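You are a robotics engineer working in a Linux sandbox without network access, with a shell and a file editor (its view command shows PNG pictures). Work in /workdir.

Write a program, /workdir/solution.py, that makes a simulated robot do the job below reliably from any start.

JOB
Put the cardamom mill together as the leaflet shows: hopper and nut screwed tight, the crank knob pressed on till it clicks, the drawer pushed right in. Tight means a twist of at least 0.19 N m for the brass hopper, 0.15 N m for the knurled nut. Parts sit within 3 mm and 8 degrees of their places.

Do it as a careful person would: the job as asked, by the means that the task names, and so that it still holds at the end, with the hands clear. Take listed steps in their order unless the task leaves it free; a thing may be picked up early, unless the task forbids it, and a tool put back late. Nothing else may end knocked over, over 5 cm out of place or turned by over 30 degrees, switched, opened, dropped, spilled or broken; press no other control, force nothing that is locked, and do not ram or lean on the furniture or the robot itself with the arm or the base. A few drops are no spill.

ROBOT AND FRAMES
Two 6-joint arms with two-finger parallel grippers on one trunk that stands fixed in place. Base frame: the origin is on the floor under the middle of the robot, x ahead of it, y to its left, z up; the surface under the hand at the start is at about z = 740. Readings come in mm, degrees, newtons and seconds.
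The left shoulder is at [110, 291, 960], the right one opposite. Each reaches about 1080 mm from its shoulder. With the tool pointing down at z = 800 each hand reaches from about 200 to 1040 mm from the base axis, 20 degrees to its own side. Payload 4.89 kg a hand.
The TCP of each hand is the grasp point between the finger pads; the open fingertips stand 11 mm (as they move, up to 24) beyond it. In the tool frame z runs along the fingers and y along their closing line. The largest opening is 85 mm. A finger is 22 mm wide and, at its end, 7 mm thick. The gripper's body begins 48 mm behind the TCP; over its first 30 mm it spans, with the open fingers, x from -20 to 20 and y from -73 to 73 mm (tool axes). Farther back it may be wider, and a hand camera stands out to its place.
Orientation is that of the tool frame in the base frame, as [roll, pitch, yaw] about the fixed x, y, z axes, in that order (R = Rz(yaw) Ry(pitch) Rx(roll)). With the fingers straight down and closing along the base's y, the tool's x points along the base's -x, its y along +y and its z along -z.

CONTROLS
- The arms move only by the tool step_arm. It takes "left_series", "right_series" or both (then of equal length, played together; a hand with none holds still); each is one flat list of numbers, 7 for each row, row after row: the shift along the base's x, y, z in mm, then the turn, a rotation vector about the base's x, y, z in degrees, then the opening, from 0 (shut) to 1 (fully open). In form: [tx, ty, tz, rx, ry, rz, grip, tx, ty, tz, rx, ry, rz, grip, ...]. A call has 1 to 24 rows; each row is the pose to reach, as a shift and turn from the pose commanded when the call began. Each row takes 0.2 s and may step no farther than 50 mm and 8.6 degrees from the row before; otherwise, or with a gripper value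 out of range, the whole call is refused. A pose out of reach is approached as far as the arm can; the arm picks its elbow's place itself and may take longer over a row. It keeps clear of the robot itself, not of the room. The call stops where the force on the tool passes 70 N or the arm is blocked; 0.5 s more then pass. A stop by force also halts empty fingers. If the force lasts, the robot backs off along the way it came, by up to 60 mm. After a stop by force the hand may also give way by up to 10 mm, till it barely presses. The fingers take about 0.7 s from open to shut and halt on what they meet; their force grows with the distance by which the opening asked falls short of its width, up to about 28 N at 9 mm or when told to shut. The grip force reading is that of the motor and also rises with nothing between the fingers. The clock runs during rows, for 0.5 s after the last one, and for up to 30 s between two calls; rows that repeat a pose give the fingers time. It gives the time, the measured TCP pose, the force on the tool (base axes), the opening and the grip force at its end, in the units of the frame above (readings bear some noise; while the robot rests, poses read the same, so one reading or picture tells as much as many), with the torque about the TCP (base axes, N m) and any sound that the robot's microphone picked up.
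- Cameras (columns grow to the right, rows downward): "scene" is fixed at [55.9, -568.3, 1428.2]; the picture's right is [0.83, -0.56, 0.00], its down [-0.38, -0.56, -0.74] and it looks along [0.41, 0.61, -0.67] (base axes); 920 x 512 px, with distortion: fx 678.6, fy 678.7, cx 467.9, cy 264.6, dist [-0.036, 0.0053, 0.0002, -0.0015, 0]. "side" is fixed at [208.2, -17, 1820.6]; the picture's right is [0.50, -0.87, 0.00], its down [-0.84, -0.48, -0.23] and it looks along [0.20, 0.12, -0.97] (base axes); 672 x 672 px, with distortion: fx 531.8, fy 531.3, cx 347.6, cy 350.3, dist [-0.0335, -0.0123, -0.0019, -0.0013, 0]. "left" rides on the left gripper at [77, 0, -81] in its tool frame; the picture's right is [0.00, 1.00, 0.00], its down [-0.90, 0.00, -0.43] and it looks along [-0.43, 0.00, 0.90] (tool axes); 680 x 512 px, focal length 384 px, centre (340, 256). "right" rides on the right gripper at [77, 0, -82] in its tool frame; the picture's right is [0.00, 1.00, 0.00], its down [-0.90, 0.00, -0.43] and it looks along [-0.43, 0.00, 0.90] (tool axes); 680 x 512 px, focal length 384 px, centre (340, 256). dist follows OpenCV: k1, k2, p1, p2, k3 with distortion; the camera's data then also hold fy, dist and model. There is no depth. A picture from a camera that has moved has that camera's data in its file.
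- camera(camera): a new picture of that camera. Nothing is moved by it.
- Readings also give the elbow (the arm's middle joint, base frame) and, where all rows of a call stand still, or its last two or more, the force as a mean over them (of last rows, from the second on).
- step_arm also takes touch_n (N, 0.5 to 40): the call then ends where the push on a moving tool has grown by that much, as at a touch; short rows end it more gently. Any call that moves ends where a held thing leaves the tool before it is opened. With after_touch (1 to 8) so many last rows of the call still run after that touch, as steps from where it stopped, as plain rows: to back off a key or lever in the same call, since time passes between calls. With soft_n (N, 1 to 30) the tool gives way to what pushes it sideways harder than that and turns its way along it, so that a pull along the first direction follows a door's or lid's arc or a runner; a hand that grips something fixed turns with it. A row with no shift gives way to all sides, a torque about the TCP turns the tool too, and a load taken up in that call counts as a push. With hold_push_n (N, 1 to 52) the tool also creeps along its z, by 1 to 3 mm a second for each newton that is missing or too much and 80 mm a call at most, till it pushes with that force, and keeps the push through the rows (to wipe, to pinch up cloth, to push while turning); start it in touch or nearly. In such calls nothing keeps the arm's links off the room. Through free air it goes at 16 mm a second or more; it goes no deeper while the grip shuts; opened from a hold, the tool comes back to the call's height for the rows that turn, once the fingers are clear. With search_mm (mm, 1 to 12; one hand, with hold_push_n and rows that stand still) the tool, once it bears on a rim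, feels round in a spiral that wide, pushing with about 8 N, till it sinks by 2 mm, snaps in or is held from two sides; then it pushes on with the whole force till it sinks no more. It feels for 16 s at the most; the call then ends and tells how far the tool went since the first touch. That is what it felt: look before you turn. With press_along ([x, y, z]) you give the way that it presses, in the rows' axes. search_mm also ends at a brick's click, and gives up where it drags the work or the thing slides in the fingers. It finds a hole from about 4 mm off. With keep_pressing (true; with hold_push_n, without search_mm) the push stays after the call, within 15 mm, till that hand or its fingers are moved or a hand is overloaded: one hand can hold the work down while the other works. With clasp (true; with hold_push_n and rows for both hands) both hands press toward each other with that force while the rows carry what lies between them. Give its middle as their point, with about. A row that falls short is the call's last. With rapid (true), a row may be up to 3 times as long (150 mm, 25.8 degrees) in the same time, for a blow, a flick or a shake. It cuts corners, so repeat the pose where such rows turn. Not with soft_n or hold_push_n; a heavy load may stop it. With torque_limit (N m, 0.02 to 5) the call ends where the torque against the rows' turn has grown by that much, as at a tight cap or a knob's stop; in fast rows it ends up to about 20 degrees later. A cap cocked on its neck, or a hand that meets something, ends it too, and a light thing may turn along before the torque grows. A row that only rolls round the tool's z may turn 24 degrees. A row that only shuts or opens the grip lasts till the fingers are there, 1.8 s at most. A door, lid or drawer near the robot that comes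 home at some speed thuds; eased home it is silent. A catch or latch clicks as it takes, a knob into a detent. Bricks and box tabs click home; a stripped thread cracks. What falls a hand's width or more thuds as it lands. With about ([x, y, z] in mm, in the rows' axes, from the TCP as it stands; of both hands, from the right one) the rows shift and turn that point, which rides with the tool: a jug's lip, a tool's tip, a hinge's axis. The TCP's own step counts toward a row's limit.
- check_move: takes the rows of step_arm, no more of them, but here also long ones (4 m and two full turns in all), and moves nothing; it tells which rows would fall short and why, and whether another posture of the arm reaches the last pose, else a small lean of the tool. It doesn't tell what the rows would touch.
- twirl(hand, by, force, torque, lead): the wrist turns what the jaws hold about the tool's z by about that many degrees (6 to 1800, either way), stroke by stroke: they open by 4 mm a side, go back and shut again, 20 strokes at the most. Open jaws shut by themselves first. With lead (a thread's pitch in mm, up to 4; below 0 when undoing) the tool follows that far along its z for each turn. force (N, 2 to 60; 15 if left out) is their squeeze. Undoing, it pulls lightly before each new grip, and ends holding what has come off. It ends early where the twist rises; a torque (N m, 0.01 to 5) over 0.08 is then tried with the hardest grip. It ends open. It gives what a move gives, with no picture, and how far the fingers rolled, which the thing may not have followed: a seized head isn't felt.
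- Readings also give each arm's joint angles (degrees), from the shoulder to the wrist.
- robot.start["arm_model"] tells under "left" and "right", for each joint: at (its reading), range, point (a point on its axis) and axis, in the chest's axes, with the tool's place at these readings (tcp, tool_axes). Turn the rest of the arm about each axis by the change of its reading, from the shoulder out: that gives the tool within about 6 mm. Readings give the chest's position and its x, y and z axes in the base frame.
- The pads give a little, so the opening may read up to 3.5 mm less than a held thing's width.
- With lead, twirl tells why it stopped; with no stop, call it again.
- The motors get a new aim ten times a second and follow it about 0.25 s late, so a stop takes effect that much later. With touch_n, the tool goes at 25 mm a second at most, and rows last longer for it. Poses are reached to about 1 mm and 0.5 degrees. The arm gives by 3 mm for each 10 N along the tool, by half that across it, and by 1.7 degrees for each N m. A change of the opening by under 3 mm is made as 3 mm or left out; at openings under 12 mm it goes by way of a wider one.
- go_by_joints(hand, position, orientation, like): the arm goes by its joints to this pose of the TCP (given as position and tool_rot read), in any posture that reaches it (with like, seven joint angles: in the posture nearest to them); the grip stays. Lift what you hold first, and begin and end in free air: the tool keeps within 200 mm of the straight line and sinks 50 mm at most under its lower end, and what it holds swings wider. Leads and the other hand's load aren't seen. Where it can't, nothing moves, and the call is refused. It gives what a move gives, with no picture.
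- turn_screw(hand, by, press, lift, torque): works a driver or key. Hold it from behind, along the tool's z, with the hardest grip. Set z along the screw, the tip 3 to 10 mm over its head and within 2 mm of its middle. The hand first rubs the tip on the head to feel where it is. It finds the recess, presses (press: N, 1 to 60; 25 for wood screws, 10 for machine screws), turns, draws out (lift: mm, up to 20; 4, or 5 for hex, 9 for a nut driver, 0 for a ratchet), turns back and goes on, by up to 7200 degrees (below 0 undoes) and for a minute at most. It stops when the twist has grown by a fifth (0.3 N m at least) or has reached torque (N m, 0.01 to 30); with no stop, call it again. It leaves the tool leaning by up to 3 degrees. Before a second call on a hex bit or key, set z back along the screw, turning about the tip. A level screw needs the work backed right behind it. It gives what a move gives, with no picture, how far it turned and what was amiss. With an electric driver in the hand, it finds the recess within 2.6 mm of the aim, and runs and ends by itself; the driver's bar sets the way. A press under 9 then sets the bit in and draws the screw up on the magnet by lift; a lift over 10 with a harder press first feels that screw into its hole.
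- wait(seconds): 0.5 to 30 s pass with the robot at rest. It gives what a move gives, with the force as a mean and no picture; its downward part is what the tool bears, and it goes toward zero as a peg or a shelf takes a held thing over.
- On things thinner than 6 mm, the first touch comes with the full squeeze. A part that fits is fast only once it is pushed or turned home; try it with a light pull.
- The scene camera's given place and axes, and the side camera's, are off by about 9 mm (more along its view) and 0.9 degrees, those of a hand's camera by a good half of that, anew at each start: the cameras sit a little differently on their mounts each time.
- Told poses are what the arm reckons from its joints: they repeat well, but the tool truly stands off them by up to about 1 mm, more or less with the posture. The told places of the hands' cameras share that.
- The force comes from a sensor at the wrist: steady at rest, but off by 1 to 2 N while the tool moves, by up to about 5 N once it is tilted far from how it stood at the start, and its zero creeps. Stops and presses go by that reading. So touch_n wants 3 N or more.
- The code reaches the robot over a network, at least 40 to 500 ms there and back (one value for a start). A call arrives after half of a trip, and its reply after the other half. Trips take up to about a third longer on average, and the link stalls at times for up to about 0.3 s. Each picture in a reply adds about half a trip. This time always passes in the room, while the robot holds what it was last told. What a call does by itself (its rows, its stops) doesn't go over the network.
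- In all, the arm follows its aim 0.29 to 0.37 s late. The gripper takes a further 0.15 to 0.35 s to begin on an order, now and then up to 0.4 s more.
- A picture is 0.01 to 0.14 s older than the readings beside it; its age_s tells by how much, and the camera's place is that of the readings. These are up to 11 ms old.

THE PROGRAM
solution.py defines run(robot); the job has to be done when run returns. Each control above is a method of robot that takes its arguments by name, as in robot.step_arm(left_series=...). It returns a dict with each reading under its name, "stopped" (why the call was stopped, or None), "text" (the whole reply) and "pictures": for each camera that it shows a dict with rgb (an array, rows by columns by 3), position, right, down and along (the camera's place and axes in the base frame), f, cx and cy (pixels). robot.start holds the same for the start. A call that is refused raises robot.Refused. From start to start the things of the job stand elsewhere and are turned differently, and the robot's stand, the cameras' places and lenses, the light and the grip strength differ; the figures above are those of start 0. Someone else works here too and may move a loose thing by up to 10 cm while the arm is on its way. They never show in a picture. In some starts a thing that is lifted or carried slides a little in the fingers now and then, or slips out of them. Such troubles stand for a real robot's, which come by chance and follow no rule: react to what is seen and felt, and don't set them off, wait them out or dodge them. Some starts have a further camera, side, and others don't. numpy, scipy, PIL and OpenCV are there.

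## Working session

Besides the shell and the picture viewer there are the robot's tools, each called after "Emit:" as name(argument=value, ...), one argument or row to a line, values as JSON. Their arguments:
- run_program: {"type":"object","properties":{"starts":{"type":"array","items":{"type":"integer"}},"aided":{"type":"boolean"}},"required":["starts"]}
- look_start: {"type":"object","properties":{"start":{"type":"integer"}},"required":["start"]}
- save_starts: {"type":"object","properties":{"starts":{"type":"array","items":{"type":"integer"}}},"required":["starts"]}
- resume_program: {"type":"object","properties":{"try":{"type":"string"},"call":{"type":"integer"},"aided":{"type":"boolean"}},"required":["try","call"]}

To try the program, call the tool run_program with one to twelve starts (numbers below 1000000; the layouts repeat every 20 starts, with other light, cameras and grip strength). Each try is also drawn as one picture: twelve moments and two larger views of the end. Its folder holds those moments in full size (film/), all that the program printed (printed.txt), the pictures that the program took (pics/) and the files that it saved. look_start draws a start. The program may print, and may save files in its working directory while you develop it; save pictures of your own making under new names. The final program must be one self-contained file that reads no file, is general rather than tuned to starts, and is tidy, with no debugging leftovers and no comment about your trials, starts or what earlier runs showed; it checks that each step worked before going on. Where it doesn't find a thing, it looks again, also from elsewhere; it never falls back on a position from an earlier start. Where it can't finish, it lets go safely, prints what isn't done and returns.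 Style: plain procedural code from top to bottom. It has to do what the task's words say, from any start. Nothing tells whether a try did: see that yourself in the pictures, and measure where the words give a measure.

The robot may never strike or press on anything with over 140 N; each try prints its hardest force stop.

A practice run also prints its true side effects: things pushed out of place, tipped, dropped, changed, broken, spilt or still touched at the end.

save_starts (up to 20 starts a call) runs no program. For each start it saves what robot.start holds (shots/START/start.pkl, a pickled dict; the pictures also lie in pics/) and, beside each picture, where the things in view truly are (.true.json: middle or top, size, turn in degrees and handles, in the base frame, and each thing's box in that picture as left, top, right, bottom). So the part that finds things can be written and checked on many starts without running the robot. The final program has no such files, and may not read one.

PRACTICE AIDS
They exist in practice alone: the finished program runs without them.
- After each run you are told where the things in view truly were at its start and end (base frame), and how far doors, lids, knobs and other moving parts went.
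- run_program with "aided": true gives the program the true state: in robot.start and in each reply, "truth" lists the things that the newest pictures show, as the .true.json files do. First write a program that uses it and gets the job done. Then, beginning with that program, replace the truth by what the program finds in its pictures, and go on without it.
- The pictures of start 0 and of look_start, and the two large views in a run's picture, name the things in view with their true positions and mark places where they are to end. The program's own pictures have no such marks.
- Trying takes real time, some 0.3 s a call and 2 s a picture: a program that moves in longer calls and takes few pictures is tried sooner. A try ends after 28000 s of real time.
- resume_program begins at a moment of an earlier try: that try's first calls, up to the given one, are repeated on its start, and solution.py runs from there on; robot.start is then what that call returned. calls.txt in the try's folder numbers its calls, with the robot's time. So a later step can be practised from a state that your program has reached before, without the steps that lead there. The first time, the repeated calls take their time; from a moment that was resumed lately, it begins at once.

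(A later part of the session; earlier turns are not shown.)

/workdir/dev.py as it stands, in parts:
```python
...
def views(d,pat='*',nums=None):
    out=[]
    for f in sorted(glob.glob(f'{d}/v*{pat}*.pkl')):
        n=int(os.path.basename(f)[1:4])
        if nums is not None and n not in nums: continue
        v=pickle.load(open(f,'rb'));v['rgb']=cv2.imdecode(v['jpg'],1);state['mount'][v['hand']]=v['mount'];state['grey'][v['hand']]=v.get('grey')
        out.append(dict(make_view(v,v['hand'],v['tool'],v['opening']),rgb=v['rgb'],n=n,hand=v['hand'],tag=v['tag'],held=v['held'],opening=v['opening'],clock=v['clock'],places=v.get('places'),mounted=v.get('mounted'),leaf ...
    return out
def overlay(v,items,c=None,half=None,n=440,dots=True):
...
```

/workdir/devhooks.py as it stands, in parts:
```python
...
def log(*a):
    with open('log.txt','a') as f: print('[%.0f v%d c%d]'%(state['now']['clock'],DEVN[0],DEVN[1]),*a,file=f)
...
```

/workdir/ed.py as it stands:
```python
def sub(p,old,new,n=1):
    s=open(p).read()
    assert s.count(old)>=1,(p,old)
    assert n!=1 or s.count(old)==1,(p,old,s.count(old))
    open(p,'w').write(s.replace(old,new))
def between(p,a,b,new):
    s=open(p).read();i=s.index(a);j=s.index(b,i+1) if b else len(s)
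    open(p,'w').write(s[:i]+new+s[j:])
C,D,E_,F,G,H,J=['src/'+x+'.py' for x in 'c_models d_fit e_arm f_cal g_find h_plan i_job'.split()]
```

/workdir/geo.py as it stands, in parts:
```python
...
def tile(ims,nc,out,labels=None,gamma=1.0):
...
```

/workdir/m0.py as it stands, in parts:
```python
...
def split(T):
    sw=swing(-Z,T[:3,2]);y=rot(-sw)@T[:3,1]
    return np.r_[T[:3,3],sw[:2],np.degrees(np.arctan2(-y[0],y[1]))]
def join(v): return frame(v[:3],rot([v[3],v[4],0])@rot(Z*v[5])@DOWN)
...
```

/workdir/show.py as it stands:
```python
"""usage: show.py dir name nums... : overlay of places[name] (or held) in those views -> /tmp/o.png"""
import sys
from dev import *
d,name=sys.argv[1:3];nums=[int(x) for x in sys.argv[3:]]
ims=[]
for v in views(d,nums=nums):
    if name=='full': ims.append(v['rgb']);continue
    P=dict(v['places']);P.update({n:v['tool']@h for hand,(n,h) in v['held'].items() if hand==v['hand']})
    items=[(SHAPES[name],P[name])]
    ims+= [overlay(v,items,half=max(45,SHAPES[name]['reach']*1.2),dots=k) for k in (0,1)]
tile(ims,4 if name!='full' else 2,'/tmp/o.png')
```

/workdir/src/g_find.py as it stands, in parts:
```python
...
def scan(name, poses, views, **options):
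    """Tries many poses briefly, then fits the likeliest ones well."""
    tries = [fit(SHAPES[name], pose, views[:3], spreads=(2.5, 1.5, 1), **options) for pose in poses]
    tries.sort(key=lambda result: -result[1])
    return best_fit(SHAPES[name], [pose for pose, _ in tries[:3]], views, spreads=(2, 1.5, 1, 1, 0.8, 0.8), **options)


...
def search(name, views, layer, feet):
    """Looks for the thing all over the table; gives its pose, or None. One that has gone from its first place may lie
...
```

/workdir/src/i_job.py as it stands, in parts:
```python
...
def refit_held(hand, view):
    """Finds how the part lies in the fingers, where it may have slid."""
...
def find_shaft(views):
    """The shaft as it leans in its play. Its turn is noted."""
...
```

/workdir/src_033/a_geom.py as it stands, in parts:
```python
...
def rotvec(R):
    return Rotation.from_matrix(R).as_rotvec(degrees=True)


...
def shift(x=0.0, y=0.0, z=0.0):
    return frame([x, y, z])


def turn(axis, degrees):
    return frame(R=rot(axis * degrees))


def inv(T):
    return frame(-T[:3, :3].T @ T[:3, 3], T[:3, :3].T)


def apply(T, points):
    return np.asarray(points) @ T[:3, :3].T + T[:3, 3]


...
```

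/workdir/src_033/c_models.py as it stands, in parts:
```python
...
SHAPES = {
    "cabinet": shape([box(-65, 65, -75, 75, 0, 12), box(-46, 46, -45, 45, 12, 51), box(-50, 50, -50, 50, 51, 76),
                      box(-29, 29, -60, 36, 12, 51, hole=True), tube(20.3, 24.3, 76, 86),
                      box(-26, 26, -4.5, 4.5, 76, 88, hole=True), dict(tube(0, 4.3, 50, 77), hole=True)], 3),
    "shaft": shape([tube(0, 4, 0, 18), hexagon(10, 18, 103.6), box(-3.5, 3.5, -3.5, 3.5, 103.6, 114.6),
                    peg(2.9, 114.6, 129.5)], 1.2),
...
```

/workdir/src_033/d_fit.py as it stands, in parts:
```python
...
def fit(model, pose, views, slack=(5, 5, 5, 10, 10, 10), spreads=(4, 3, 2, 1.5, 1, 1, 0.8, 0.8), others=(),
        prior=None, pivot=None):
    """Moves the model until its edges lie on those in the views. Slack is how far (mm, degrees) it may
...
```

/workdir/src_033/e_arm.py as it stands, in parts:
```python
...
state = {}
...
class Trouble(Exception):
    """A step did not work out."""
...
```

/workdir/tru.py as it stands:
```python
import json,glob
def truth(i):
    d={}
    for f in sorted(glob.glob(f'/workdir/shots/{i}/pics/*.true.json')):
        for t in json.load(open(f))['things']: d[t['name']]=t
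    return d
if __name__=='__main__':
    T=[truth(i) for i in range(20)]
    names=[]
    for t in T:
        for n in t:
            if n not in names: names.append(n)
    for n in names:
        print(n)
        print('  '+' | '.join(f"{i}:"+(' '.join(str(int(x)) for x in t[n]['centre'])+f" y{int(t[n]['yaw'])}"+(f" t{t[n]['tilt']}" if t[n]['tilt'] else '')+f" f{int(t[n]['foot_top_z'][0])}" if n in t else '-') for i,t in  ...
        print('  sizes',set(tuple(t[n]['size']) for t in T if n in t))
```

View /tmp/o1.png

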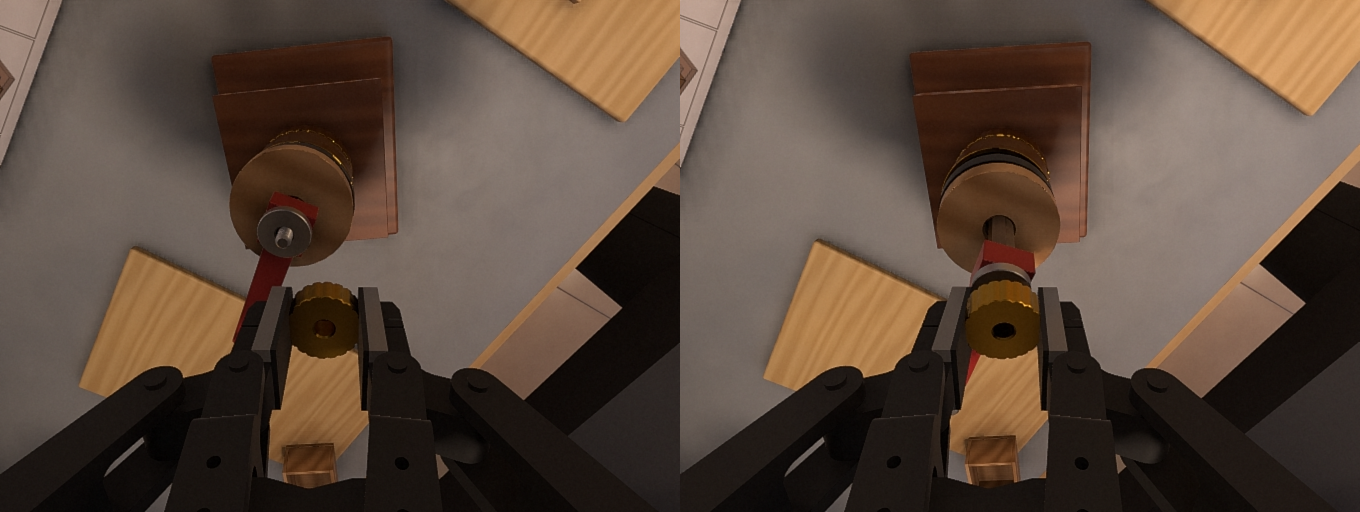

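```bash
cd /workdir && python3 show.py runs/034_start179 full 113 114 115 116 129 132; grep -h "held drawer\|slide \[\|pushed\|inspect drawer" runs/03[234]_start*/log.txt | cut -c1-150 | awk '{$1="";$2="";$3=""; print}' | head -130
```

```text
   held drawer | [-0.79 0.04 -0.14] [ 0.01 -0.13 -0.11] 0.65 | [-0.78 -0. -0.15] [-0.12 -0.1 -0. ] 0.66
   slide [ 0.16 -52.16 14.35] F [ 0.1 -0.6 4.5]
   pushed [ -0.44 -73.85 24.61] [-6. 0.8 0.5]
   inspect drawer [ 0.35 -6.16 13.13] yaw -0.3 tilt [-0.48 0.39] far 0.5 score 0.57
   held drawer | [-0.08 -0.12 -0.17] [-0.1 -0.3 0.17] 0.63 | [-0.07 -0.14 -0.2 ] [-0.11 -0.31 0.2 ] 0.64
   slide [ -0.22 -52.26 14.64] F [2.7 1.4 4.3]
   pushed [ -0.13 -74.36 24.75] [1. 0.7 0.7]
   inspect drawer [-0.7 -5.94 12.89] yaw 0.5 tilt [-0.23 0.5 ] far 0.2 score 0.57
   held drawer | [-0.33 -0.5 0.34] [ 0.85 -0. 0.06] 0.71 | [-0.46 -0.6 0.46] [ 1.09 -0.07 0.09] 0.72
   slide [ -0.03 -52.15 14.43] F [-1.5 0.5 -0.3]
   pushed [ 0.41 -75.09 24.61] [-1.7 -0.3 -0.7]
   inspect drawer [ 0.41 -6.4 13.05] yaw -1.0 tilt [-0.09 0.36] far 0.7 score 0.61
   held drawer | [-0.38 -0.39 0.38] [-0.19 0.01 -0.15] 0.71 | [-0.54 -0.39 0.55] [-0.23 -0.13 -0.14] 0.72
   slide [ 0.57 -51.98 14.8 ] F [0.1 2.7 3.7]
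   pushed [ -0.64 -74.1 24.94] [ 1.5 6.8 -0.5]
   inspect drawer [-0.6 -5.67 12.86] yaw 0.4 tilt [0.19 0.53] far -0.0 score 0.51
   held drawer | [-0.72 0.32 -0.11] [0.06 0.18 0.22] 0.72 | [-0.69 0.34 -0.15] [0.02 0.22 0.23] 0.72
   slide [ 0.1 -53.23 14.23] F [-4.7 -0.1 0.4]
   pushed [ -0.31 -74.6 24.97] [0.3 0.6 0.1]
   inspect drawer [ 0.46 -5.73 13.07] yaw -0.0 tilt [0.02 0.06] far 0.0 score 0.66
   held drawer | [-0.43 0.2 0.09] [-0.22 0.06 0.1 ] 0.77 | [-0.46 0.2 0.12] [-0.24 0.04 0.1 ] 0.77
   slide [ -0.07 -53.51 14.32] F [-0.7 1.1 -0.2]
   pushed [ -0.98 -74.11 25.11] [-0.6 0.3 0.1]
   inspect drawer [-0.62 -5.92 12.84] yaw 0.2 tilt [-0.09 0.5 ] far 0.2 score 0.63
   held drawer | [-0.2 0.13 -0.09] [-0.1 -0.01 0.05] 0.72 | [-0.22 0.12 -0.08] [-0.09 -0.02 0.04] 0.72
   slide [ -0.35 -55.06 14.43] F [ 0.6 -0.2 0. ]
   pushed [ -0.74 -75.23 25.6 ] [0.3 0.3 0.3]
   inspect drawer [-0.3 -5.97 13.33] yaw -0.0 tilt [-0.21 0.13] far 0.3 score 0.58
   held drawer | [-0.45 -0.54 -0.2 ] [ 0.19 0.24 -0.27] 0.57 | [-0.35 -0.58 -0.27] [ 0.27 0.31 -0.3 ] 0.56
   slide [ -0.18 -52.29 14.54] F [ 1.1 -0.5 1.6]
   pushed [ -0.4 -74.68 24.78] [-1. -1. 0.4]
   inspect drawer [-0.59 -5.73 12.86] yaw 0.4 tilt [-0.14 -0.08] far 0.0 score 0.54
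   held drawer | [-0.58 0.07 -0.34] [-0.46 -0.74 -0.19] 0.64 | [-0.58 0.09 -0.33] [-0.52 -0.75 -0.2 ] 0.64
   slide [ -0.57 -56.36 14.84] F [0.3 0.2 0.5]
   pushed [ 0.31 -74.2 24.51] [ 2.8 -3.7 -0.3]
   inspect drawer [-0.56 -6.19 13. ] yaw -0.1 tilt [0.03 0.92] far 0.5 score 0.57
   held drawer | [-0.4 0.02 -0.04] [0.16 0.44 0.29] 0.76 | [-0.35 0.02 -0.09] [0.17 0.47 0.28] 0.76
   slide [ 0.73 -52.16 13.82] F [-1. 2.3 -0.1]
   pushed [ -0.94 -73.32 24.69] [-1.4 6.7 0. ]
   inspect drawer [-0.05 -5.57 12.85] yaw 0.4 tilt [-0.31 0.03] far -0.1 score 0.66
   held drawer | [-0.7 0.11 -0.11] [-0.14 0.16 -0.08] 0.71 | [-0.67 0.09 -0.15] [-0.08 0.18 -0.08] 0.72
   slide [ -0.49 -51.77 14.48] F [-0.5 1.3 3.5]
   pushed [ 0.02 -74.27 25.11] [-6.1 -0.1 1.8]
   inspect drawer [ 0.43 -6.83 12.99] yaw -0.4 tilt [-1.18 1.09] far 1.1 score 0.55
   held drawer | [-0.56 -0.74 0.2 ] [ 0.4 0.1 -0.14] 0.73 | [-0.62 -0.73 0.25] [ 0.36 0.07 -0.14] 0.73
   slide [ -0.73 -70.31 14.71] F [ 0.5 -0.5 1. ]
   slide [ 0.74 -52.63 14.41] F [-1.6 2.1 6.3]
   pushed [ -0.29 -74.39 25.35] [-0.4 0.5 0.6]
   inspect drawer [-0.49 -6.43 12.96] yaw 0.9 tilt [0.54 0.88] far 0.7 score 0.57
   held drawer | [ 0.66 -0.52 2.58] [-0.23 4.39 0.14] 0.70 | [ 0.47 -0.49 2.76] [-0.31 4.27 0.14] 0.71
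   slide [ 0.38 -52.29 14.45] F [-0.3 -2.1 1.5]
   pushed [ 0.3 -73.91 25.23] [-0.2 -1.2 0.7]
   inspect drawer [-0.48 -6.1 12.54] yaw 0.7 tilt [0.81 0.33] far 0.4 score 0.49
   held drawer | [-0.33 0.98 -0.23] [-0.32 0.1 0.03] 0.74 | [-0.27 1.01 -0.29] [-0.36 0.14 0.05] 0.75
   slide [ -0.49 -58.13 14.54] F [-0.8 -0.1 0.1]
   pushed [ -0.76 -73.94 24.32] [-5.1 -0.9 -0.4]
   inspect drawer [ 0.34 -5.71 12.8 ] yaw -1.1 tilt [-0.31 0.12] far 0.0 score 0.54
   held drawer | [ 1.3 -0.4 2.32] [0.03 3.69 0.06] 0.73 | [ 1.34 -0.45 2.55] [0.17 3.25 0.03] 0.64
   slide [ 0.46 -51.98 14.68] F [-0.6 -1. 3.9]
   pushed [ 0.29 -74.18 23.68] [-3.4 -3.2 1.1]
   inspect drawer [ 0.17 -6.65 13.18] yaw -0.0 tilt [-0.22 0.91] far 0.9 score 0.59
   held drawer | [-0.29 0.37 0.53] [-0.19 0.07 -0.15] 0.66 | [-0.29 0.33 0.59] [-0.11 0.23 -0.1 ] 0.67
   slide [ 0.41 -52.35 14.24] F [-0.6 0.8 3.4]
   pushed [ 0.3 -73.32 24.02] [-5.2 -0.9 0. ]
   inspect drawer [ 0.72 -5.7 12.93] yaw -0.2 tilt [0.74 0.09] far -0.0 score 0.65
   held drawer | [-0.4 -0.33 -0.11] [ 0.39 -0.17 -0.09] 0.67 | [-0.4 -0.34 -0.11] [ 0.44 -0.17 -0.09] 0.67
   slide [ -0.39 -52.71 14.49] F [-0.5 -1.5 2.7]
   pushed [ -0.54 -74.64 25.1 ] [ 0.2 -0.6 -1.3]
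   inspect drawer [-0.64 -5.85 13.02] yaw 0.0 tilt [-0.19 0.34] far 0.1 score 0.60
   held drawer | [-0.01 0.19 -0.08] [0.14 0.25 0.06] 0.70 | [ 0.03 0.18 -0.12] [0.17 0.28 0.06] 0.69
   slide [ -0.58 -60.18 14.91] F [-0.7 0.6 1.2]
   pushed [ -0.27 -73.64 24.88] [ 3.6 -3.7 -0.1]
   inspect drawer [ 0.37 -5.79 12.96] yaw -0.9 tilt [-0.63 0.05] far 0.1 score 0.59
   held drawer | [-0.75 -0.48 -0.15] [ 0.49 0.09 -0.03] 0.77 | [-0.72 -0.51 -0.19] [ 0.55 0.11 -0.03] 0.76
   slide [ -0.13 -51.93 14.38] F [-0.5 1.2 4.5]
   pushed [ 0.12 -73.8 24.53] [-1.4 4.8 -0.3]
   inspect drawer [ 0.1 -6.39 12.89] yaw 0.2 tilt [-0.23 1.26] far 0.7 score 0.60
   held drawer | [-0.37 0.44 -0.04] [-0.45 -0.05 0.16] 0.68 | [-0.37 0.48 -0.05] [-0.54 -0.05 0.15] 0.68
   slide [ -0.48 -54.59 14.88] F [-0.7 -1. 0.4]
   pushed [ -0.88 -74.05 25.18] [-4.8 -4.9 0. ]
   inspect drawer [-0.35 -6.36 13.29] yaw 0.3 tilt [-0.36 -0.1 ] far 0.7 score 0.61
   held drawer | [-0.42 0.1 -0.03] [-0.05 -0.06 -0.13] 0.67 | [-0.44 0.1 -0.01] [-0.02 -0.06 -0.13] 0.67
   slide [ 0.07 -55.16 14.79] F [ 0.8 -0.2 -0.2]
   pushed [ 0.03 -74.17 25.11] [ 1.5 -6.5 0.6]
   inspect drawer [ 0.67 -5.86 13.06] yaw -0.9 tilt [-0.69 -0.08] far 0.2 score 0.57
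   held drawer | [-0.43 0.04 -0.1 ] [0.11 0.09 0.1 ] 0.73 | [-0.4 0.03 -0.13] [0.12 0.11 0.1 ] 0.73
   slide [ -0.29 -51.82 14.26] F [-0.3 0.4 -0.4]
   pushed [ -0.5 -74.34 24.82] [-0.2 1.1 -0.1]
   inspect drawer [-0.21 -6.46 12.97] yaw 0.1 tilt [-0.09 0.91] far 0.8 score 0.50
   held drawer | [-0.18 -0.17 -0.31] [ 0.02 -0.27 0.03] 0.71 | [-0.12 -0.16 -0.36] [ 0.02 -0.25 0.03] 0.71
   slide [ 0.44 -51.42 14.33] F [ 0.5 -0.2 -0.3]
   pushed [ -0.24 -74.66 24.46] [-5.5 0.7 1.6]
   inspect drawer [ 1.05 -5.89 12.77] yaw -0.2 tilt [0.16 0.5 ] far 0.2 score 0.64
   held drawer | [ 1.43 0.08 -0.24] [ 0.19 -0.69 0.78] 0.21 | [ 6.88 0.56 10.13] [ 0. 11.49 0.12] 0.34
   slide [ 1.16 -86.71 11.95] F [ 2. 1.5 -1.4]
   slide [ 0.89 -69.03 13.46] F [ 1.4 -0.4 -2.1]
   slide [ -1.08 -67.09 13.46] F [ 1.5 -0.6 -2.6]
   slide [ 0.63 -56.52 14.91] F [ 1.7 -0.9 -2. ]
   pushed [ -0.45 -110.82 25.13] [ 1.7 -0.5 -0.9]
   pushed [ -0.42 -72.42 24.46] [ 1.4 -0.4 -1.7]
   inspect drawer [ -0.2 -54.98 12.5 ] yaw 0.7 tilt [-2.18 -0.82] far 49.3 score 0.31
   pushed [ 0.61 -130.73 34.3 ] [ 1.2 0.2 -0.9]
   inspect drawer [ 0.02 -6.03 12. ] yaw -0.0 tilt [-1.05 0.3 ] far 0.3 score 0.34
```

View /tmp/o.png

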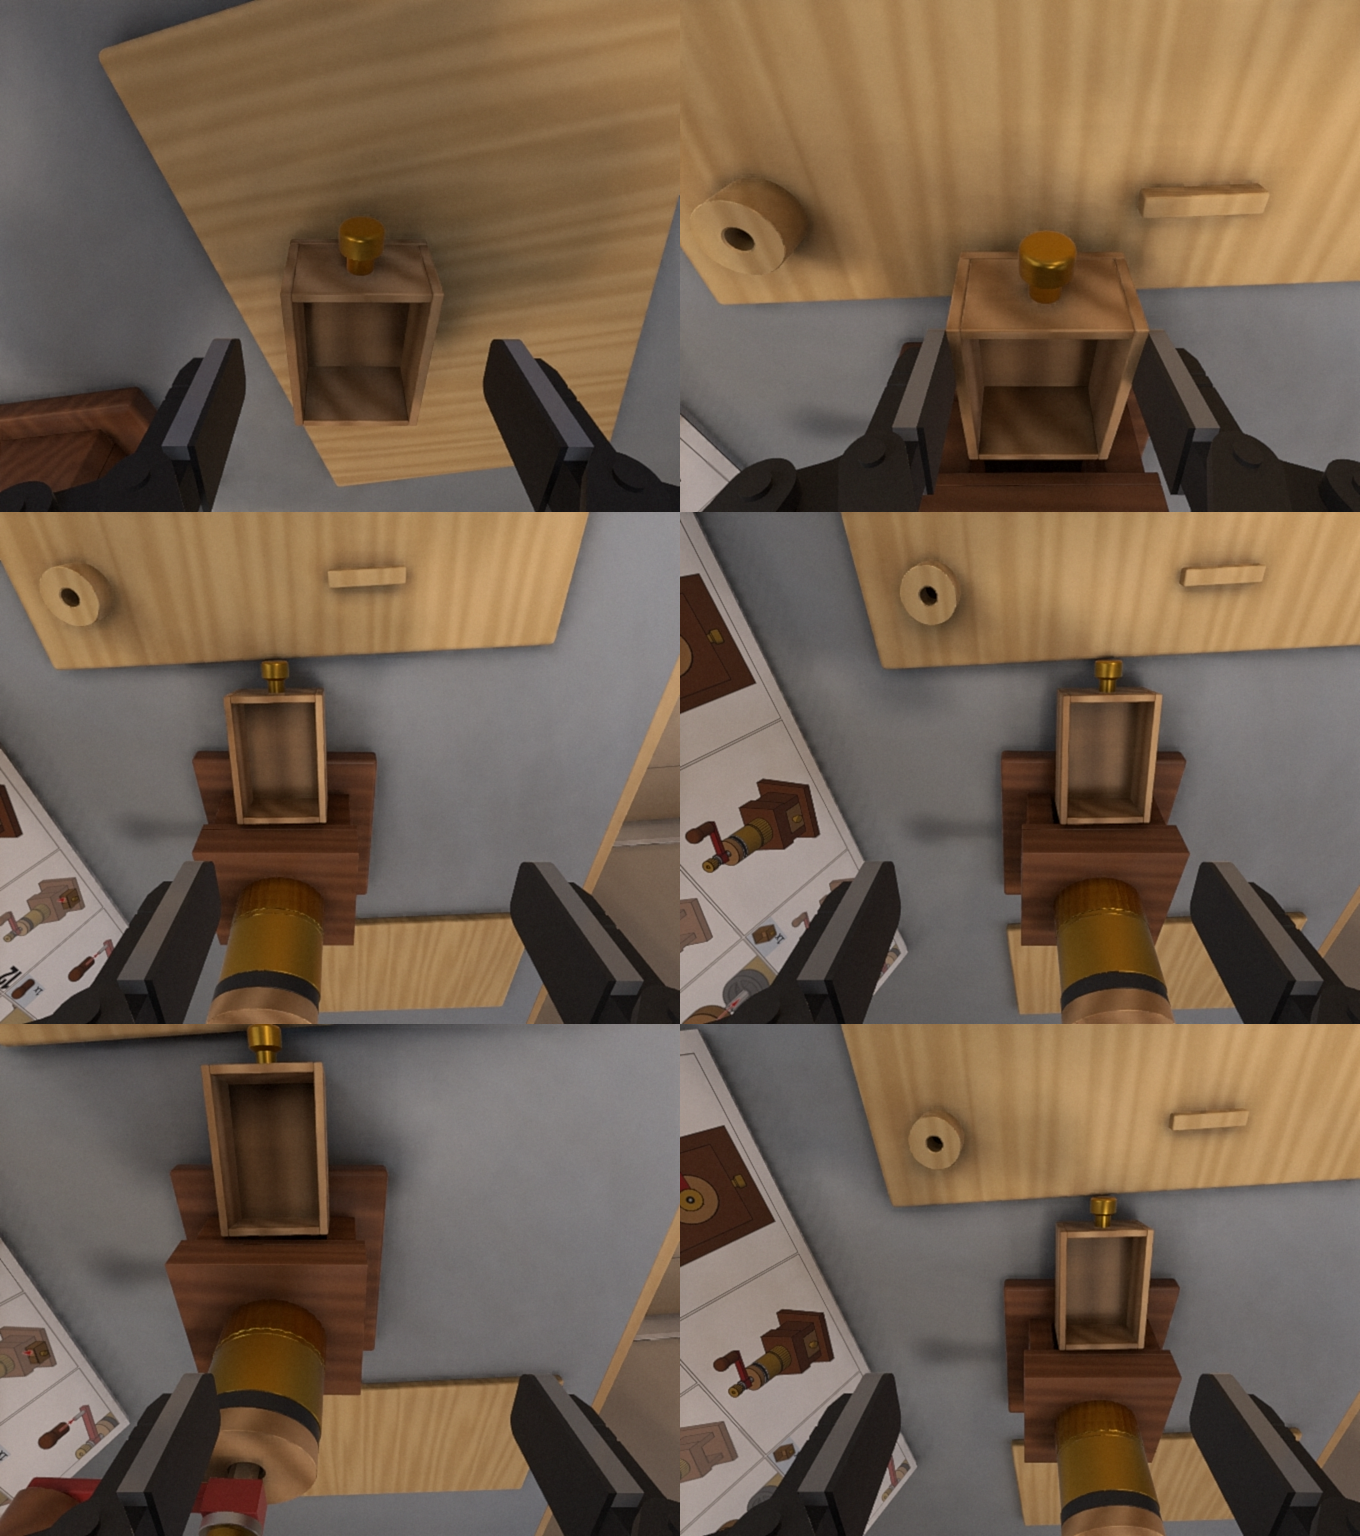

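```bash
cd /workdir && cat > t30.py <<'E'
import glob,re,numpy as np,collections
D=collections.defaultdict(list);S=collections.Counter()
for f in glob.glob('runs/03[234]_start*/log.txt')+glob.glob('runs/029_start*/log.txt'):
    r=f.split('start')[1].split('/')[0]
    for l in open(f):
        m=re.search(r'v(\d+) c\d+\] held ([a-z ]+) \|.*?\] ([\d.]+) \|.*\] ([\d.]+)$',l)
        if m: D['held',m[2]].append((max(float(m[3]),float(m[4])),r,m[1]))
        m=re.search(r'v(\d+) c\d+\] inspect ([a-z ]+) \[.*score ([\d.]+)$',l)
        if m: D['inspect',m[2]].append((float(m[3]),r,m[1]))
        m=re.search(r'v(\d+) c\d+\] close ([a-z ]+) \[.*\] ([\d.]+) unlike',l)
        if m: D['close',m[2]].append((float(m[3]),r,m[1]))
        m=re.search(r'TROUBLE .* the ([a-z ]+) slipped out',l)
        if m: S[m[1]]+=1
for k in sorted(D):
    v=sorted(D[k]);print(k,len(v),'med %.2f'%v[len(v)//2][0],' '.join(f'{s:.2f}({r}:{n})' for s,r,n in v[:7] if s<0.53))
print(S)
E
python3 t30.py
```

```text
('close', 'bearing ring') 72 med 0.69 0.13(177:59)
('close', 'cone burr') 156 med 0.65 0.48(140:36) 0.51(143:26) 0.52(140:37) 0.52(147:23)
('close', 'crank') 88 med 0.72 0.52(140:66)
('close', 'drawer') 75 med 0.67 0.16(143:109) 0.46(152:91) 0.50(71:96) 0.51(142:97) 0.51(142:98)
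('close', 'hopper') 85 med 0.73 0.07(173:35) 0.12(164:35) 0.12(70:35) 0.17(61:34)
('close', 'knob') 78 med 0.83 
('close', 'lid') 70 med 0.78 
('close', 'nut') 80 med 0.64 0.09(148:68) 0.26(175:133) 0.26(175:199) 0.27(175:119) 0.28(175:159) 0.28(175:173) 0.29(175:81)
('close', 'ring burr') 80 med 0.70 0.07(146:29) 0.23(143:32)
('close', 'shaft') 82 med 0.67 0.49(71:16)
('close', 'washer') 70 med 0.69 
('held', 'bearing ring') 35 med 0.67 0.50(142:45)
('held', 'cone burr') 35 med 0.58 0.43(140:38) 0.45(160:24) 0.45(61:24) 0.46(144:24) 0.47(148:27) 0.47(71:24) 0.48(162:27)
('held', 'crank') 41 med 0.73 0.47(156:54)
('held', 'drawer') 33 med 0.71 0.34(179:114)
('held', 'hopper') 35 med 0.69 0.52(142:39)
('held', 'knob') 34 med 0.81 
('held', 'lid') 35 med 0.73 0.34(148:116) 0.40(148:51)
('held', 'nut') 34 med 0.65 
('held', 'ring burr') 37 med 0.66 0.51(142:33)
('held', 'shaft') 38 med 0.68 0.34(148:55) 0.38(148:21) 0.45(150:18)
('held', 'washer') 34 med 0.74 
('inspect', 'bearing ring') 35 med 0.65 0.51(142:47)
('inspect', 'cone burr') 35 med 0.62 0.49(140:40)
('inspect', 'crank') 35 med 0.68 0.50(140:70)
('inspect', 'drawer') 33 med 0.58 0.31(179:130) 0.34(179:132) 0.46(71:100) 0.49(148:104) 0.50(173:107) 0.50(66:147) 0.51(152:95)
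('inspect', 'hopper') 35 med 0.69 
('inspect', 'knob') 33 med 0.74 
('inspect', 'lid') 35 med 0.79 
('inspect', 'nut') 32 med 0.62 
('inspect', 'ring burr') 37 med 0.70 0.44(162:35)
('inspect', 'shaft') 36 med 0.65 0.47(71:20) 0.52(150:20)
('inspect', 'washer') 34 med 0.68 
Counter({'crank': 5, 'nut': 3, 'hopper': 3, 'knob': 2, 'cone burr': 2, 'shaft': 1, 'ring burr': 1, 'drawer': 1})
```

```bash
cd /workdir && grep -n "" runs/034_start162/log.txt | sed -n '/== ring burr put/,+32p' | head -45 | cut -c1-220; grep -n "" runs/034_start177/log.txt | grep -B4 -A1 "slipped" | cut -c1-200 | head -40;  grep -n "" runs/034_start179/log.txt | grep -B4 "TROUBLE.*slipped" | cut -c1-200 | head -30
```

```text
86:[293 v32 c81] == ring burr put cpu 80
87:[297 v33 c82] held ring burr | [-0.55 -0.2   0.49] [ 0.18 -0.29 -0.03] 0.56 | [-0.93 -0.12  1.18] [-0.13 -0.13 -0.08] 0.58
88:[297 v33 c82] cabinet out of sight
89:[297 v33 c82] spin [535.24  23.38 795.38] yaw -89.5 tilt [ 0.46 -0.  ] 0.55 [535.26  23.41 795.52] yaw -89.5 tilt [0.39 0.01] 0.55
90:[297 v33 c82] shaft tip [  1.06   0.01 185.63] -89.5 0.55
91:[312 v33 c85] peck ring burr [0. 0. 0.] 3 z 85.6 goal 76.3 F [ 0.2  0.2 -0.8] lat [0.4  0.19]
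92:[314 v33 c86] peck ring burr [0.4  0.19 0.  ] 6 z 84.6 goal 76.3 F [-0.2  0.7 -0.7] lat [ 0.7 -0.3]
93:[315 v33 c87] peck ring burr [ 1.1  -0.11  0.  ] 6 z 84.7 goal 76.3 F [0.5 0.4 0.5] lat [-0.2  0. ]
94:[319 v33 c89] peck ring burr [1. 0. 0.] 3 z 84.6 goal 76.3 F [ 0.2  1.4 -0.1] lat [ 0.4  -0.31]
95:[320 v33 c90] peck ring burr [ 1.4  -0.31  0.  ] 6 z 83.8 goal 76.3 F [ 0.6  0.3 -1. ] lat [ 0.2 -0.1]
96:[324 v33 c92] peck ring burr [-1.  0.  0.] 3 z 85.9 goal 76.3 F [ 0.6  1.1 -0.7] lat [-0.1  -0.61]
97:[325 v33 c93] peck ring burr [-1.1  -0.61  0.  ] 6 z 86.1 goal 76.3 F [ 0.6  1.1 -0.4] lat [-0.1  0. ]
98:[328 v33 c95] peck ring burr [0. 1. 0.] 3 z 87.9 goal 76.3 F [-1.3  1.1 -1.8] lat [-0.5   0.09]
99:[330 v33 c96] peck ring burr [-0.5   1.09  0.  ] 6 z 85.7 goal 76.3 F [ 0.1  0.8 -0.9] lat [-0.2 -0.3]
100:[331 v33 c97] peck ring burr [-0.7   0.79  0.  ] 6 z 85.7 goal 76.3 F [-0.1  0.9 -0.3] lat [-0.1 -0.1]
101:[335 v33 c99] peck ring burr [ 0. -1.  0.] 3 z 85.3 goal 76.3 F [ 0.7  0.6 -0.6] lat [0.1  0.59]
102:[336 v33 c100] peck ring burr [ 0.1  -0.41  0.  ] 6 z 85.3 goal 76.3 F [ 0.2  1.  -0.9] lat [-0.1 -0.1]
103:[340 v33 c102] peck ring burr [1. 1. 0.] 3 z 86.5 goal 76.3 F [ 0.2 -0.4 -2.1] lat [ 0.2  -0.41]
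104:[341 v33 c103] peck ring burr [1.2  0.59 0.  ] 6 z 84.7 goal 76.3 F [ 0.  -0.5 -0.4] lat [0.5 0. ]
105:[343 v33 c104] peck ring burr [1.7  0.59 0.  ] 6 z 84.7 goal 76.3 F [ 0.9 -0.1 -1. ] lat [-0.5  0.1]
106:[346 v33 c106] peck ring burr [-1. -1.  0.] 3 z 85.7 goal 76.3 F [ 0.8  0.7 -0.8] lat [0.1  0.59]
107:[347 v33 c107] peck ring burr [-0.9  -0.41  0.  ] 6 z 86.1 goal 76.3 F [ 0.3  0.3 -0.5] lat [ 0.4 -0.9]
108:[351 v33 c109] peck ring burr [ 1. -1.  0.] 3 z 85.0 goal 76.3 F [ 1.1  1.2 -0.9] lat [-0.    0.39]
109:[352 v33 c110] peck ring burr [ 1.   -0.61  0.  ] 6 z 82.5 goal 76.3 F [ 0.2  1.1 -0.6] lat [1.4 0.5]
110:[354 v33 c111] peck ring burr [ 2.4  -0.11  0.  ] 6 z 82.6 goal 76.3 F [0.6 2.7 0. ] lat [-0.2  0.2]
111:[359 v33 c114] peck ring burr [-1.  1.  0.] 3 z 86.0 goal 76.3 F [-0.9  0.4 -0.5] lat [-0.   -0.01]
112:[360 v33 c115] peck ring burr [-1.    0.99  0.  ] 6 z 85.5 goal 76.3 F [-0.6  0.4  0.4] lat [ 0.3 -0.3]
113:[364 v33 c117] peck ring burr [0. 0. 0.] 3 z 85.4 goal 76.3 F [ 0.3  0.9 -0.7] lat [ 0.4  -0.51]
114:[365 v33 c118] peck ring burr [ 0.4  -0.51  0.  ] 6 z 85.4 goal 76.3 F [ 0.9  0.7 -0.7] lat [-0.1  0. ]
115:[367 v33 c119] == ring burr inspect cpu 82
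116:[375 v35 c122] cabinet [535.24  23.41 739.4 ] yaw 10.0 tilt [-0.01  0.01] 0.59 moved [0.04 0.25 0.16]
117:[375 v35 c122] inspect ring burr [-0.25  0.31 83.7 ] yaw 177.3 tilt [ 7.06 -2.11] far 7.7 score 0.44
118:[375 v35 c122] TROUBLE ring burr the ring burr isn't on its seat
125:[401 v38 c130] == ring burr put cpu 85
126:[404 v39 c131] held ring burr | [-0.21  0.07 -0.28] [-0.15 -1.3  -0.78] 0.59 | [-0.21  0.09 -0.31] [-0.21 -1.37 -0.79] 0.59
127:[404 v39 c131] cabinet [534.37  23.74 739.36] yaw 10.0 tilt [-0.    0.01] 0.74 moved [-0.8   0.48 -0.04]
128:[404 v39 c131] spin [534.37  23.74 795.34] yaw -89.5 tilt [-0.02  0.04] 0.56 [534.37  23.7  795.32] yaw -89.3 tilt [-0.03  0.07] 0.55
129:[404 v39 c131] shaft tip [ -0.01   0.05 185.48] -89.5 0.56
130:[420 v39 c135] peck ring burr [0. 0. 0.] 3 z 77.6 goal 76.4 F [-0.2 -1.9  0. ] lat [0.09 0.39]
131:[422 v39 c136] == ring burr inspect cpu 86
132:[429 v41 c139] cabinet [534.59  23.48 739.33] yaw 10.0 tilt [0.   0.01] 0.77 moved [ 0.18 -0.29 -0.03]
133:[429 v41 c139] inspect ring burr [-0.73  0.12 75.87] yaw -178.5 tilt [0.38 0.36] far -0.1 score 0.62
134:[429 v41 c139] == hopper pick cpu 87
135:[438 v43 c141] flips hopper [0.7  0.36]
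136:[438 v43 c141] close hopper [565.72 387.85 747.32] yaw 84.6 tilt [-0.13 15.39] 0.73 unlike 0.9
94:[272 v35 c83] close hopper [515.64 305.45 745.43] yaw 0.4 tilt [-0.33 10.42] 0.75 unlike 0.5
95:[278 v35 c85] gripped hopper 56.8 off [-0.06  0.11  0.06] F [-0.4 -0.3  0.2]
96:[279 v35 c86] == hopper put cpu 75
97:[281 v35 c87]    call step_arm stopped in row 5 (left hand): the held thing left the tool; the commanded pose is now the measured one []
98:[281 v35 c87] TROUBLE hopper the hopper slipped out
99:[284 v35 c88] == survey cpu 75
--
189:[665 v85 c188] route crank right True pick [ 453.57 -400.93  770.6     0.2     0.08  -93.91] place [488.91 -52.13 929.72   0.    -0.   -27.67] 1.0
190:[669 v86 c190] close crank [ 453.56 -400.83  739.99] yaw -21.1 tilt [-0.18 -0.51] 0.70 unlike 1.0
191:[674 v86 c192] gripped crank 20.0 off [-0.17  0.11 -0.  ] F [ 0.9 -0.1 -0.2]
192:[675 v86 c193]    call step_arm stopped in row 5 (right hand): the held thing left the tool; the commanded pose is now the measured one []
193:[675 v86 c193] TROUBLE crank the crank slipped out
194:[680 v86 c194] == survey cpu 137
--
208:[756 v101 c215] close crank [ 452.71 -400.48  739.63] yaw -21.5 tilt [0.72 0.11] 0.70 unlike 1.0
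209:[761 v101 c217] gripped crank 20.0 off [-0.15  0.39  0.13] F [ 0.3 -0.1 -0.2]
210:[763 v101 c218] == crank put cpu 154
211:[766 v101 c219]    call step_arm stopped in row 15 (right hand): the held thing left the tool; the commanded pose is now the measured one ['heard: thud']
212:[766 v101 c219] TROUBLE crank the crank slipped out
213:[770 v101 c220] == survey cpu 154
138:[490 v53 c125] close crank [ 587.65 -348.67  739.86] yaw -22.6 tilt [-0.33  0.25] 0.81 unlike 1.0
139:[496 v53 c127] gripped crank 20.0 off [-0.05 -0.13 -0.14] F [ 0.4 -0.7  0.1]
140:[497 v53 c128] == crank put cpu 92
141:[499 v53 c129]    call step_arm stopped in row 4 (right hand): the held thing left the tool; the commanded pose is now the measured one []
142:[499 v53 c129] TROUBLE crank the crank slipped out
--
156:[576 v67 c149] route crank right True pick [ 589.81 -349.99  764.81   -0.13   -0.21  -15.4 ] place [760.64 -29.61 924.57   0.    -0.    57.42] 0.0
157:[581 v68 c151] close crank [ 589.94 -350.1   739.39] yaw -22.4 tilt [-0.21  0.38] 0.78 unlike 0.8
158:[586 v68 c153] gripped crank 20.0 off [-0.15  0.31  0.49] F [ 0.5 -0.2  0.4]
159:[587 v68 c154]    call step_arm stopped in row 5 (right hand): the held thing left the tool; the commanded pose is now the measured one []
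160:[587 v68 c154] TROUBLE crank the crank slipped out
```

```bash
cd /workdir && cat > t31.py <<'E'
import glob,re,numpy as np,collections
D=collections.defaultdict(list)
for f in sorted(glob.glob('runs/03[234]_start*/log.txt')+glob.glob('runs/02[89]_start*/log.txt')):
    r=f.split('start')[1].split('/')[0];L=open(f).read().split('\n');sl=[]
    for i,l in enumerate(L):
        m=re.search(r'route ([a-z ]+) (left|right) (True|False) .* ([\d.]+)$',l)
        if m:
            rest=L[i+1:i+9]
            k=[x for x in rest if 'left the tool' in x]
            D[m[1],m[4]].append(r+(':'+re.search(r'row (\d+)',k[0])[1]+('T' if 'thud' in k[0] else '') if k else ''))
            if k: sl.append(m[1]+'@'+D[m[1],m[4]][-1].split(':')[1])
    if sl: print(r,sl)
for k in sorted(D):
    if k[0]=='crank': print(k,len(D[k]),[x for x in D[k] if ':' in x])
E
python3 t31.py
```

```text
43 ['knob@18']
59 ['drawer@9']
66 ['cone burr@6', 'ring burr@5', 'hopper@4', 'drawer@5']
74 ['cone burr@4']
75 ['hopper@4']
148 ['nut@4', 'nut@5']
149 ['knob@4', 'knob@4']
168 ['crank@11']
177 ['hopper@5', 'crank@5', 'crank@15T']
179 ['crank@4', 'crank@5']
('crank', '0.0') 22 ['179:4', '179:5']
('crank', '0.25') 4 []
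('crank', '0.5') 3 []
('crank', '1.0') 22 ['168:11', '177:5', '177:15T']
```

```bash
cd /workdir && cp -r src src_034 && cat > p47.py <<'E'
from ed import *
between(J,'def refit_held(','def find_shaft(','''def refit_held(hand, view):
    """Finds how the part lies in the fingers, where it may have slid."""
    def slid(xs, drops, angles):
        slides = [shift(x, 0, z + 15) @ turn(Y, angle) @ shift(0, 0, -15) @ held @ turn(Z, roll)
                  for x, z, angle, roll in itertools.product(xs, drops, angles, (0, 30, -30) if name == "shaft" else (0,))]
        return scan(name, slides, own, slack=(2, 0.5, 2, 1, 5, 5), pivot=pads)

    name, held = state["held"][hand]
    own, pads = [dict(view, camera=state["mount"][hand])], apply(inv(held), Z * 15)
    pose, score = fit(SHAPES[name], held, own, (1.5, 0.7, 0.4, 1, 2, 3), pivot=pads)
    other, better = slid((-4, 0, 4), range(0, 20 if name == "shaft" else 8, 4), range(-12, 13, 6))
    if max(score, better) < 0.48:
        other, better = slid(range(-9, 10, 3), range(0, 19, 3), range(-36, 37, 6))
    log('held', name, *(f"| {(p - held)[:3, 3]} {rotvec(p[:3, :3] @ held[:3, :3].T)} {s:.2f}" for p, s in ((pose, score), (other, better))))  # DEV
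    if max(score, better) < 0.39:
        raise Trouble(f"the {name} lies amiss in the fingers")
    state["held"][hand] = name, other if better > score + 0.08 else pose


''')
E
python3 p47.py; cat > t32.py <<'E'
from dev import *
import sys
ims=[]
for d,n in [('034_start179',114),('032_start148',116),('032_start148',51),('032_start148',55),('032_start148',21),('033_start150',18),('032_start140',38),('034_start160',24),('029_start61',24),('033_start144',24),('032_start156',54)]:
    V=views('runs/'+d,nums=[n])
    if not V or not V[0]['held']: print('none',d,n);continue
    v=V[0];h=v['hand'];state['held']=dict(v['held']);state['mount'][h]=inv(v['tool'])@v['camera'];t0=time.time()
    print(d,n,end=' ')
    try: refit_held(h,v)
    except Trouble as e: print(e)
    nm,H=state['held'][h];print('   %.1fs'%(time.time()-t0))
    ims.append(overlay(v,[(SHAPES[nm],v['tool']@H)],n=400))
tile(ims,4,'/tmp/o.png')
E
python3 t32.py
```

```text
034_start179 114 held drawer | [ 1.43  0.08 -0.24] [ 0.19 -0.69  0.78] 0.21 | [ 6.94  0.56 20.29] [-0.19  3.76  0.09] 0.74
   5.0s
032_start148 116 held lid | [-0.44 -0.33 -0.03] [0.17 0.1  0.01] 0.28 | [-5.94 -0.23 -2.83] [  0.16 -10.23   0.39] 0.34
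the lid lies amiss in the fingers
   3.9s
none 032_start148 51
032_start148 55 held shaft | [ 1.16 -0.72 -0.51] [ 0.68  0.37 -0.43] 0.25 | [-0.54 -3.13  0.8 ] [29.78  1.66  8.51] 0.75
   3.1s
032_start148 21 held shaft | [ 2.8   0.97 -0.05] [-0.48  1.23 -0.59] 0.26 | [27.96 -2.63  0.66] [ -2.23  13.91 -29.49] 0.66
   2.4s
033_start150 18 held shaft | [-0.81  0.18  0.02] [ 0.22 -0.26 -0.36] 0.44 | [-0.96  0.2   0.36] [ 0.22 -0.11 -0.74] 0.45
   21.4s
032_start140 38 held cone burr | [ 0.24 -0.14  0.09] [0.3  0.65 0.15] 0.38 | [-13.5   -0.43  -1.5 ] [  0.81 -33.08   2.11] 0.41
   4.1s
034_start160 24 held cone burr | [ 0.62  0.18 -0.02] [-0.03 -0.12  0.05] 0.45 | [-11.24   0.85  -3.49] [ -1.28 -33.23  -3.33] 0.49
   3.6s
029_start61 24 held cone burr | [-0.64  0.1   0.06] [-0.45 -0.37 -0.56] 0.43 | [-1.25  0.07  0.62] [-0.46 -0.87 -2.05] 0.45
   4.2s
033_start144 24 held cone burr | [0.2  0.28 0.08] [-0.2   0.87 -1.  ] 0.45 | [-1.17  0.26  1.33] [-0.16  0.12 -2.04] 0.46
   3.4s
032_start156 54 held crank | [ 1.18 -0.13  0.13] [ 0.37  0.17 -0.2 ] 0.27 | [-4.23 -0.19  7.14] [ -0.02 -29.46  -3.26] 0.60
   5.5s
```

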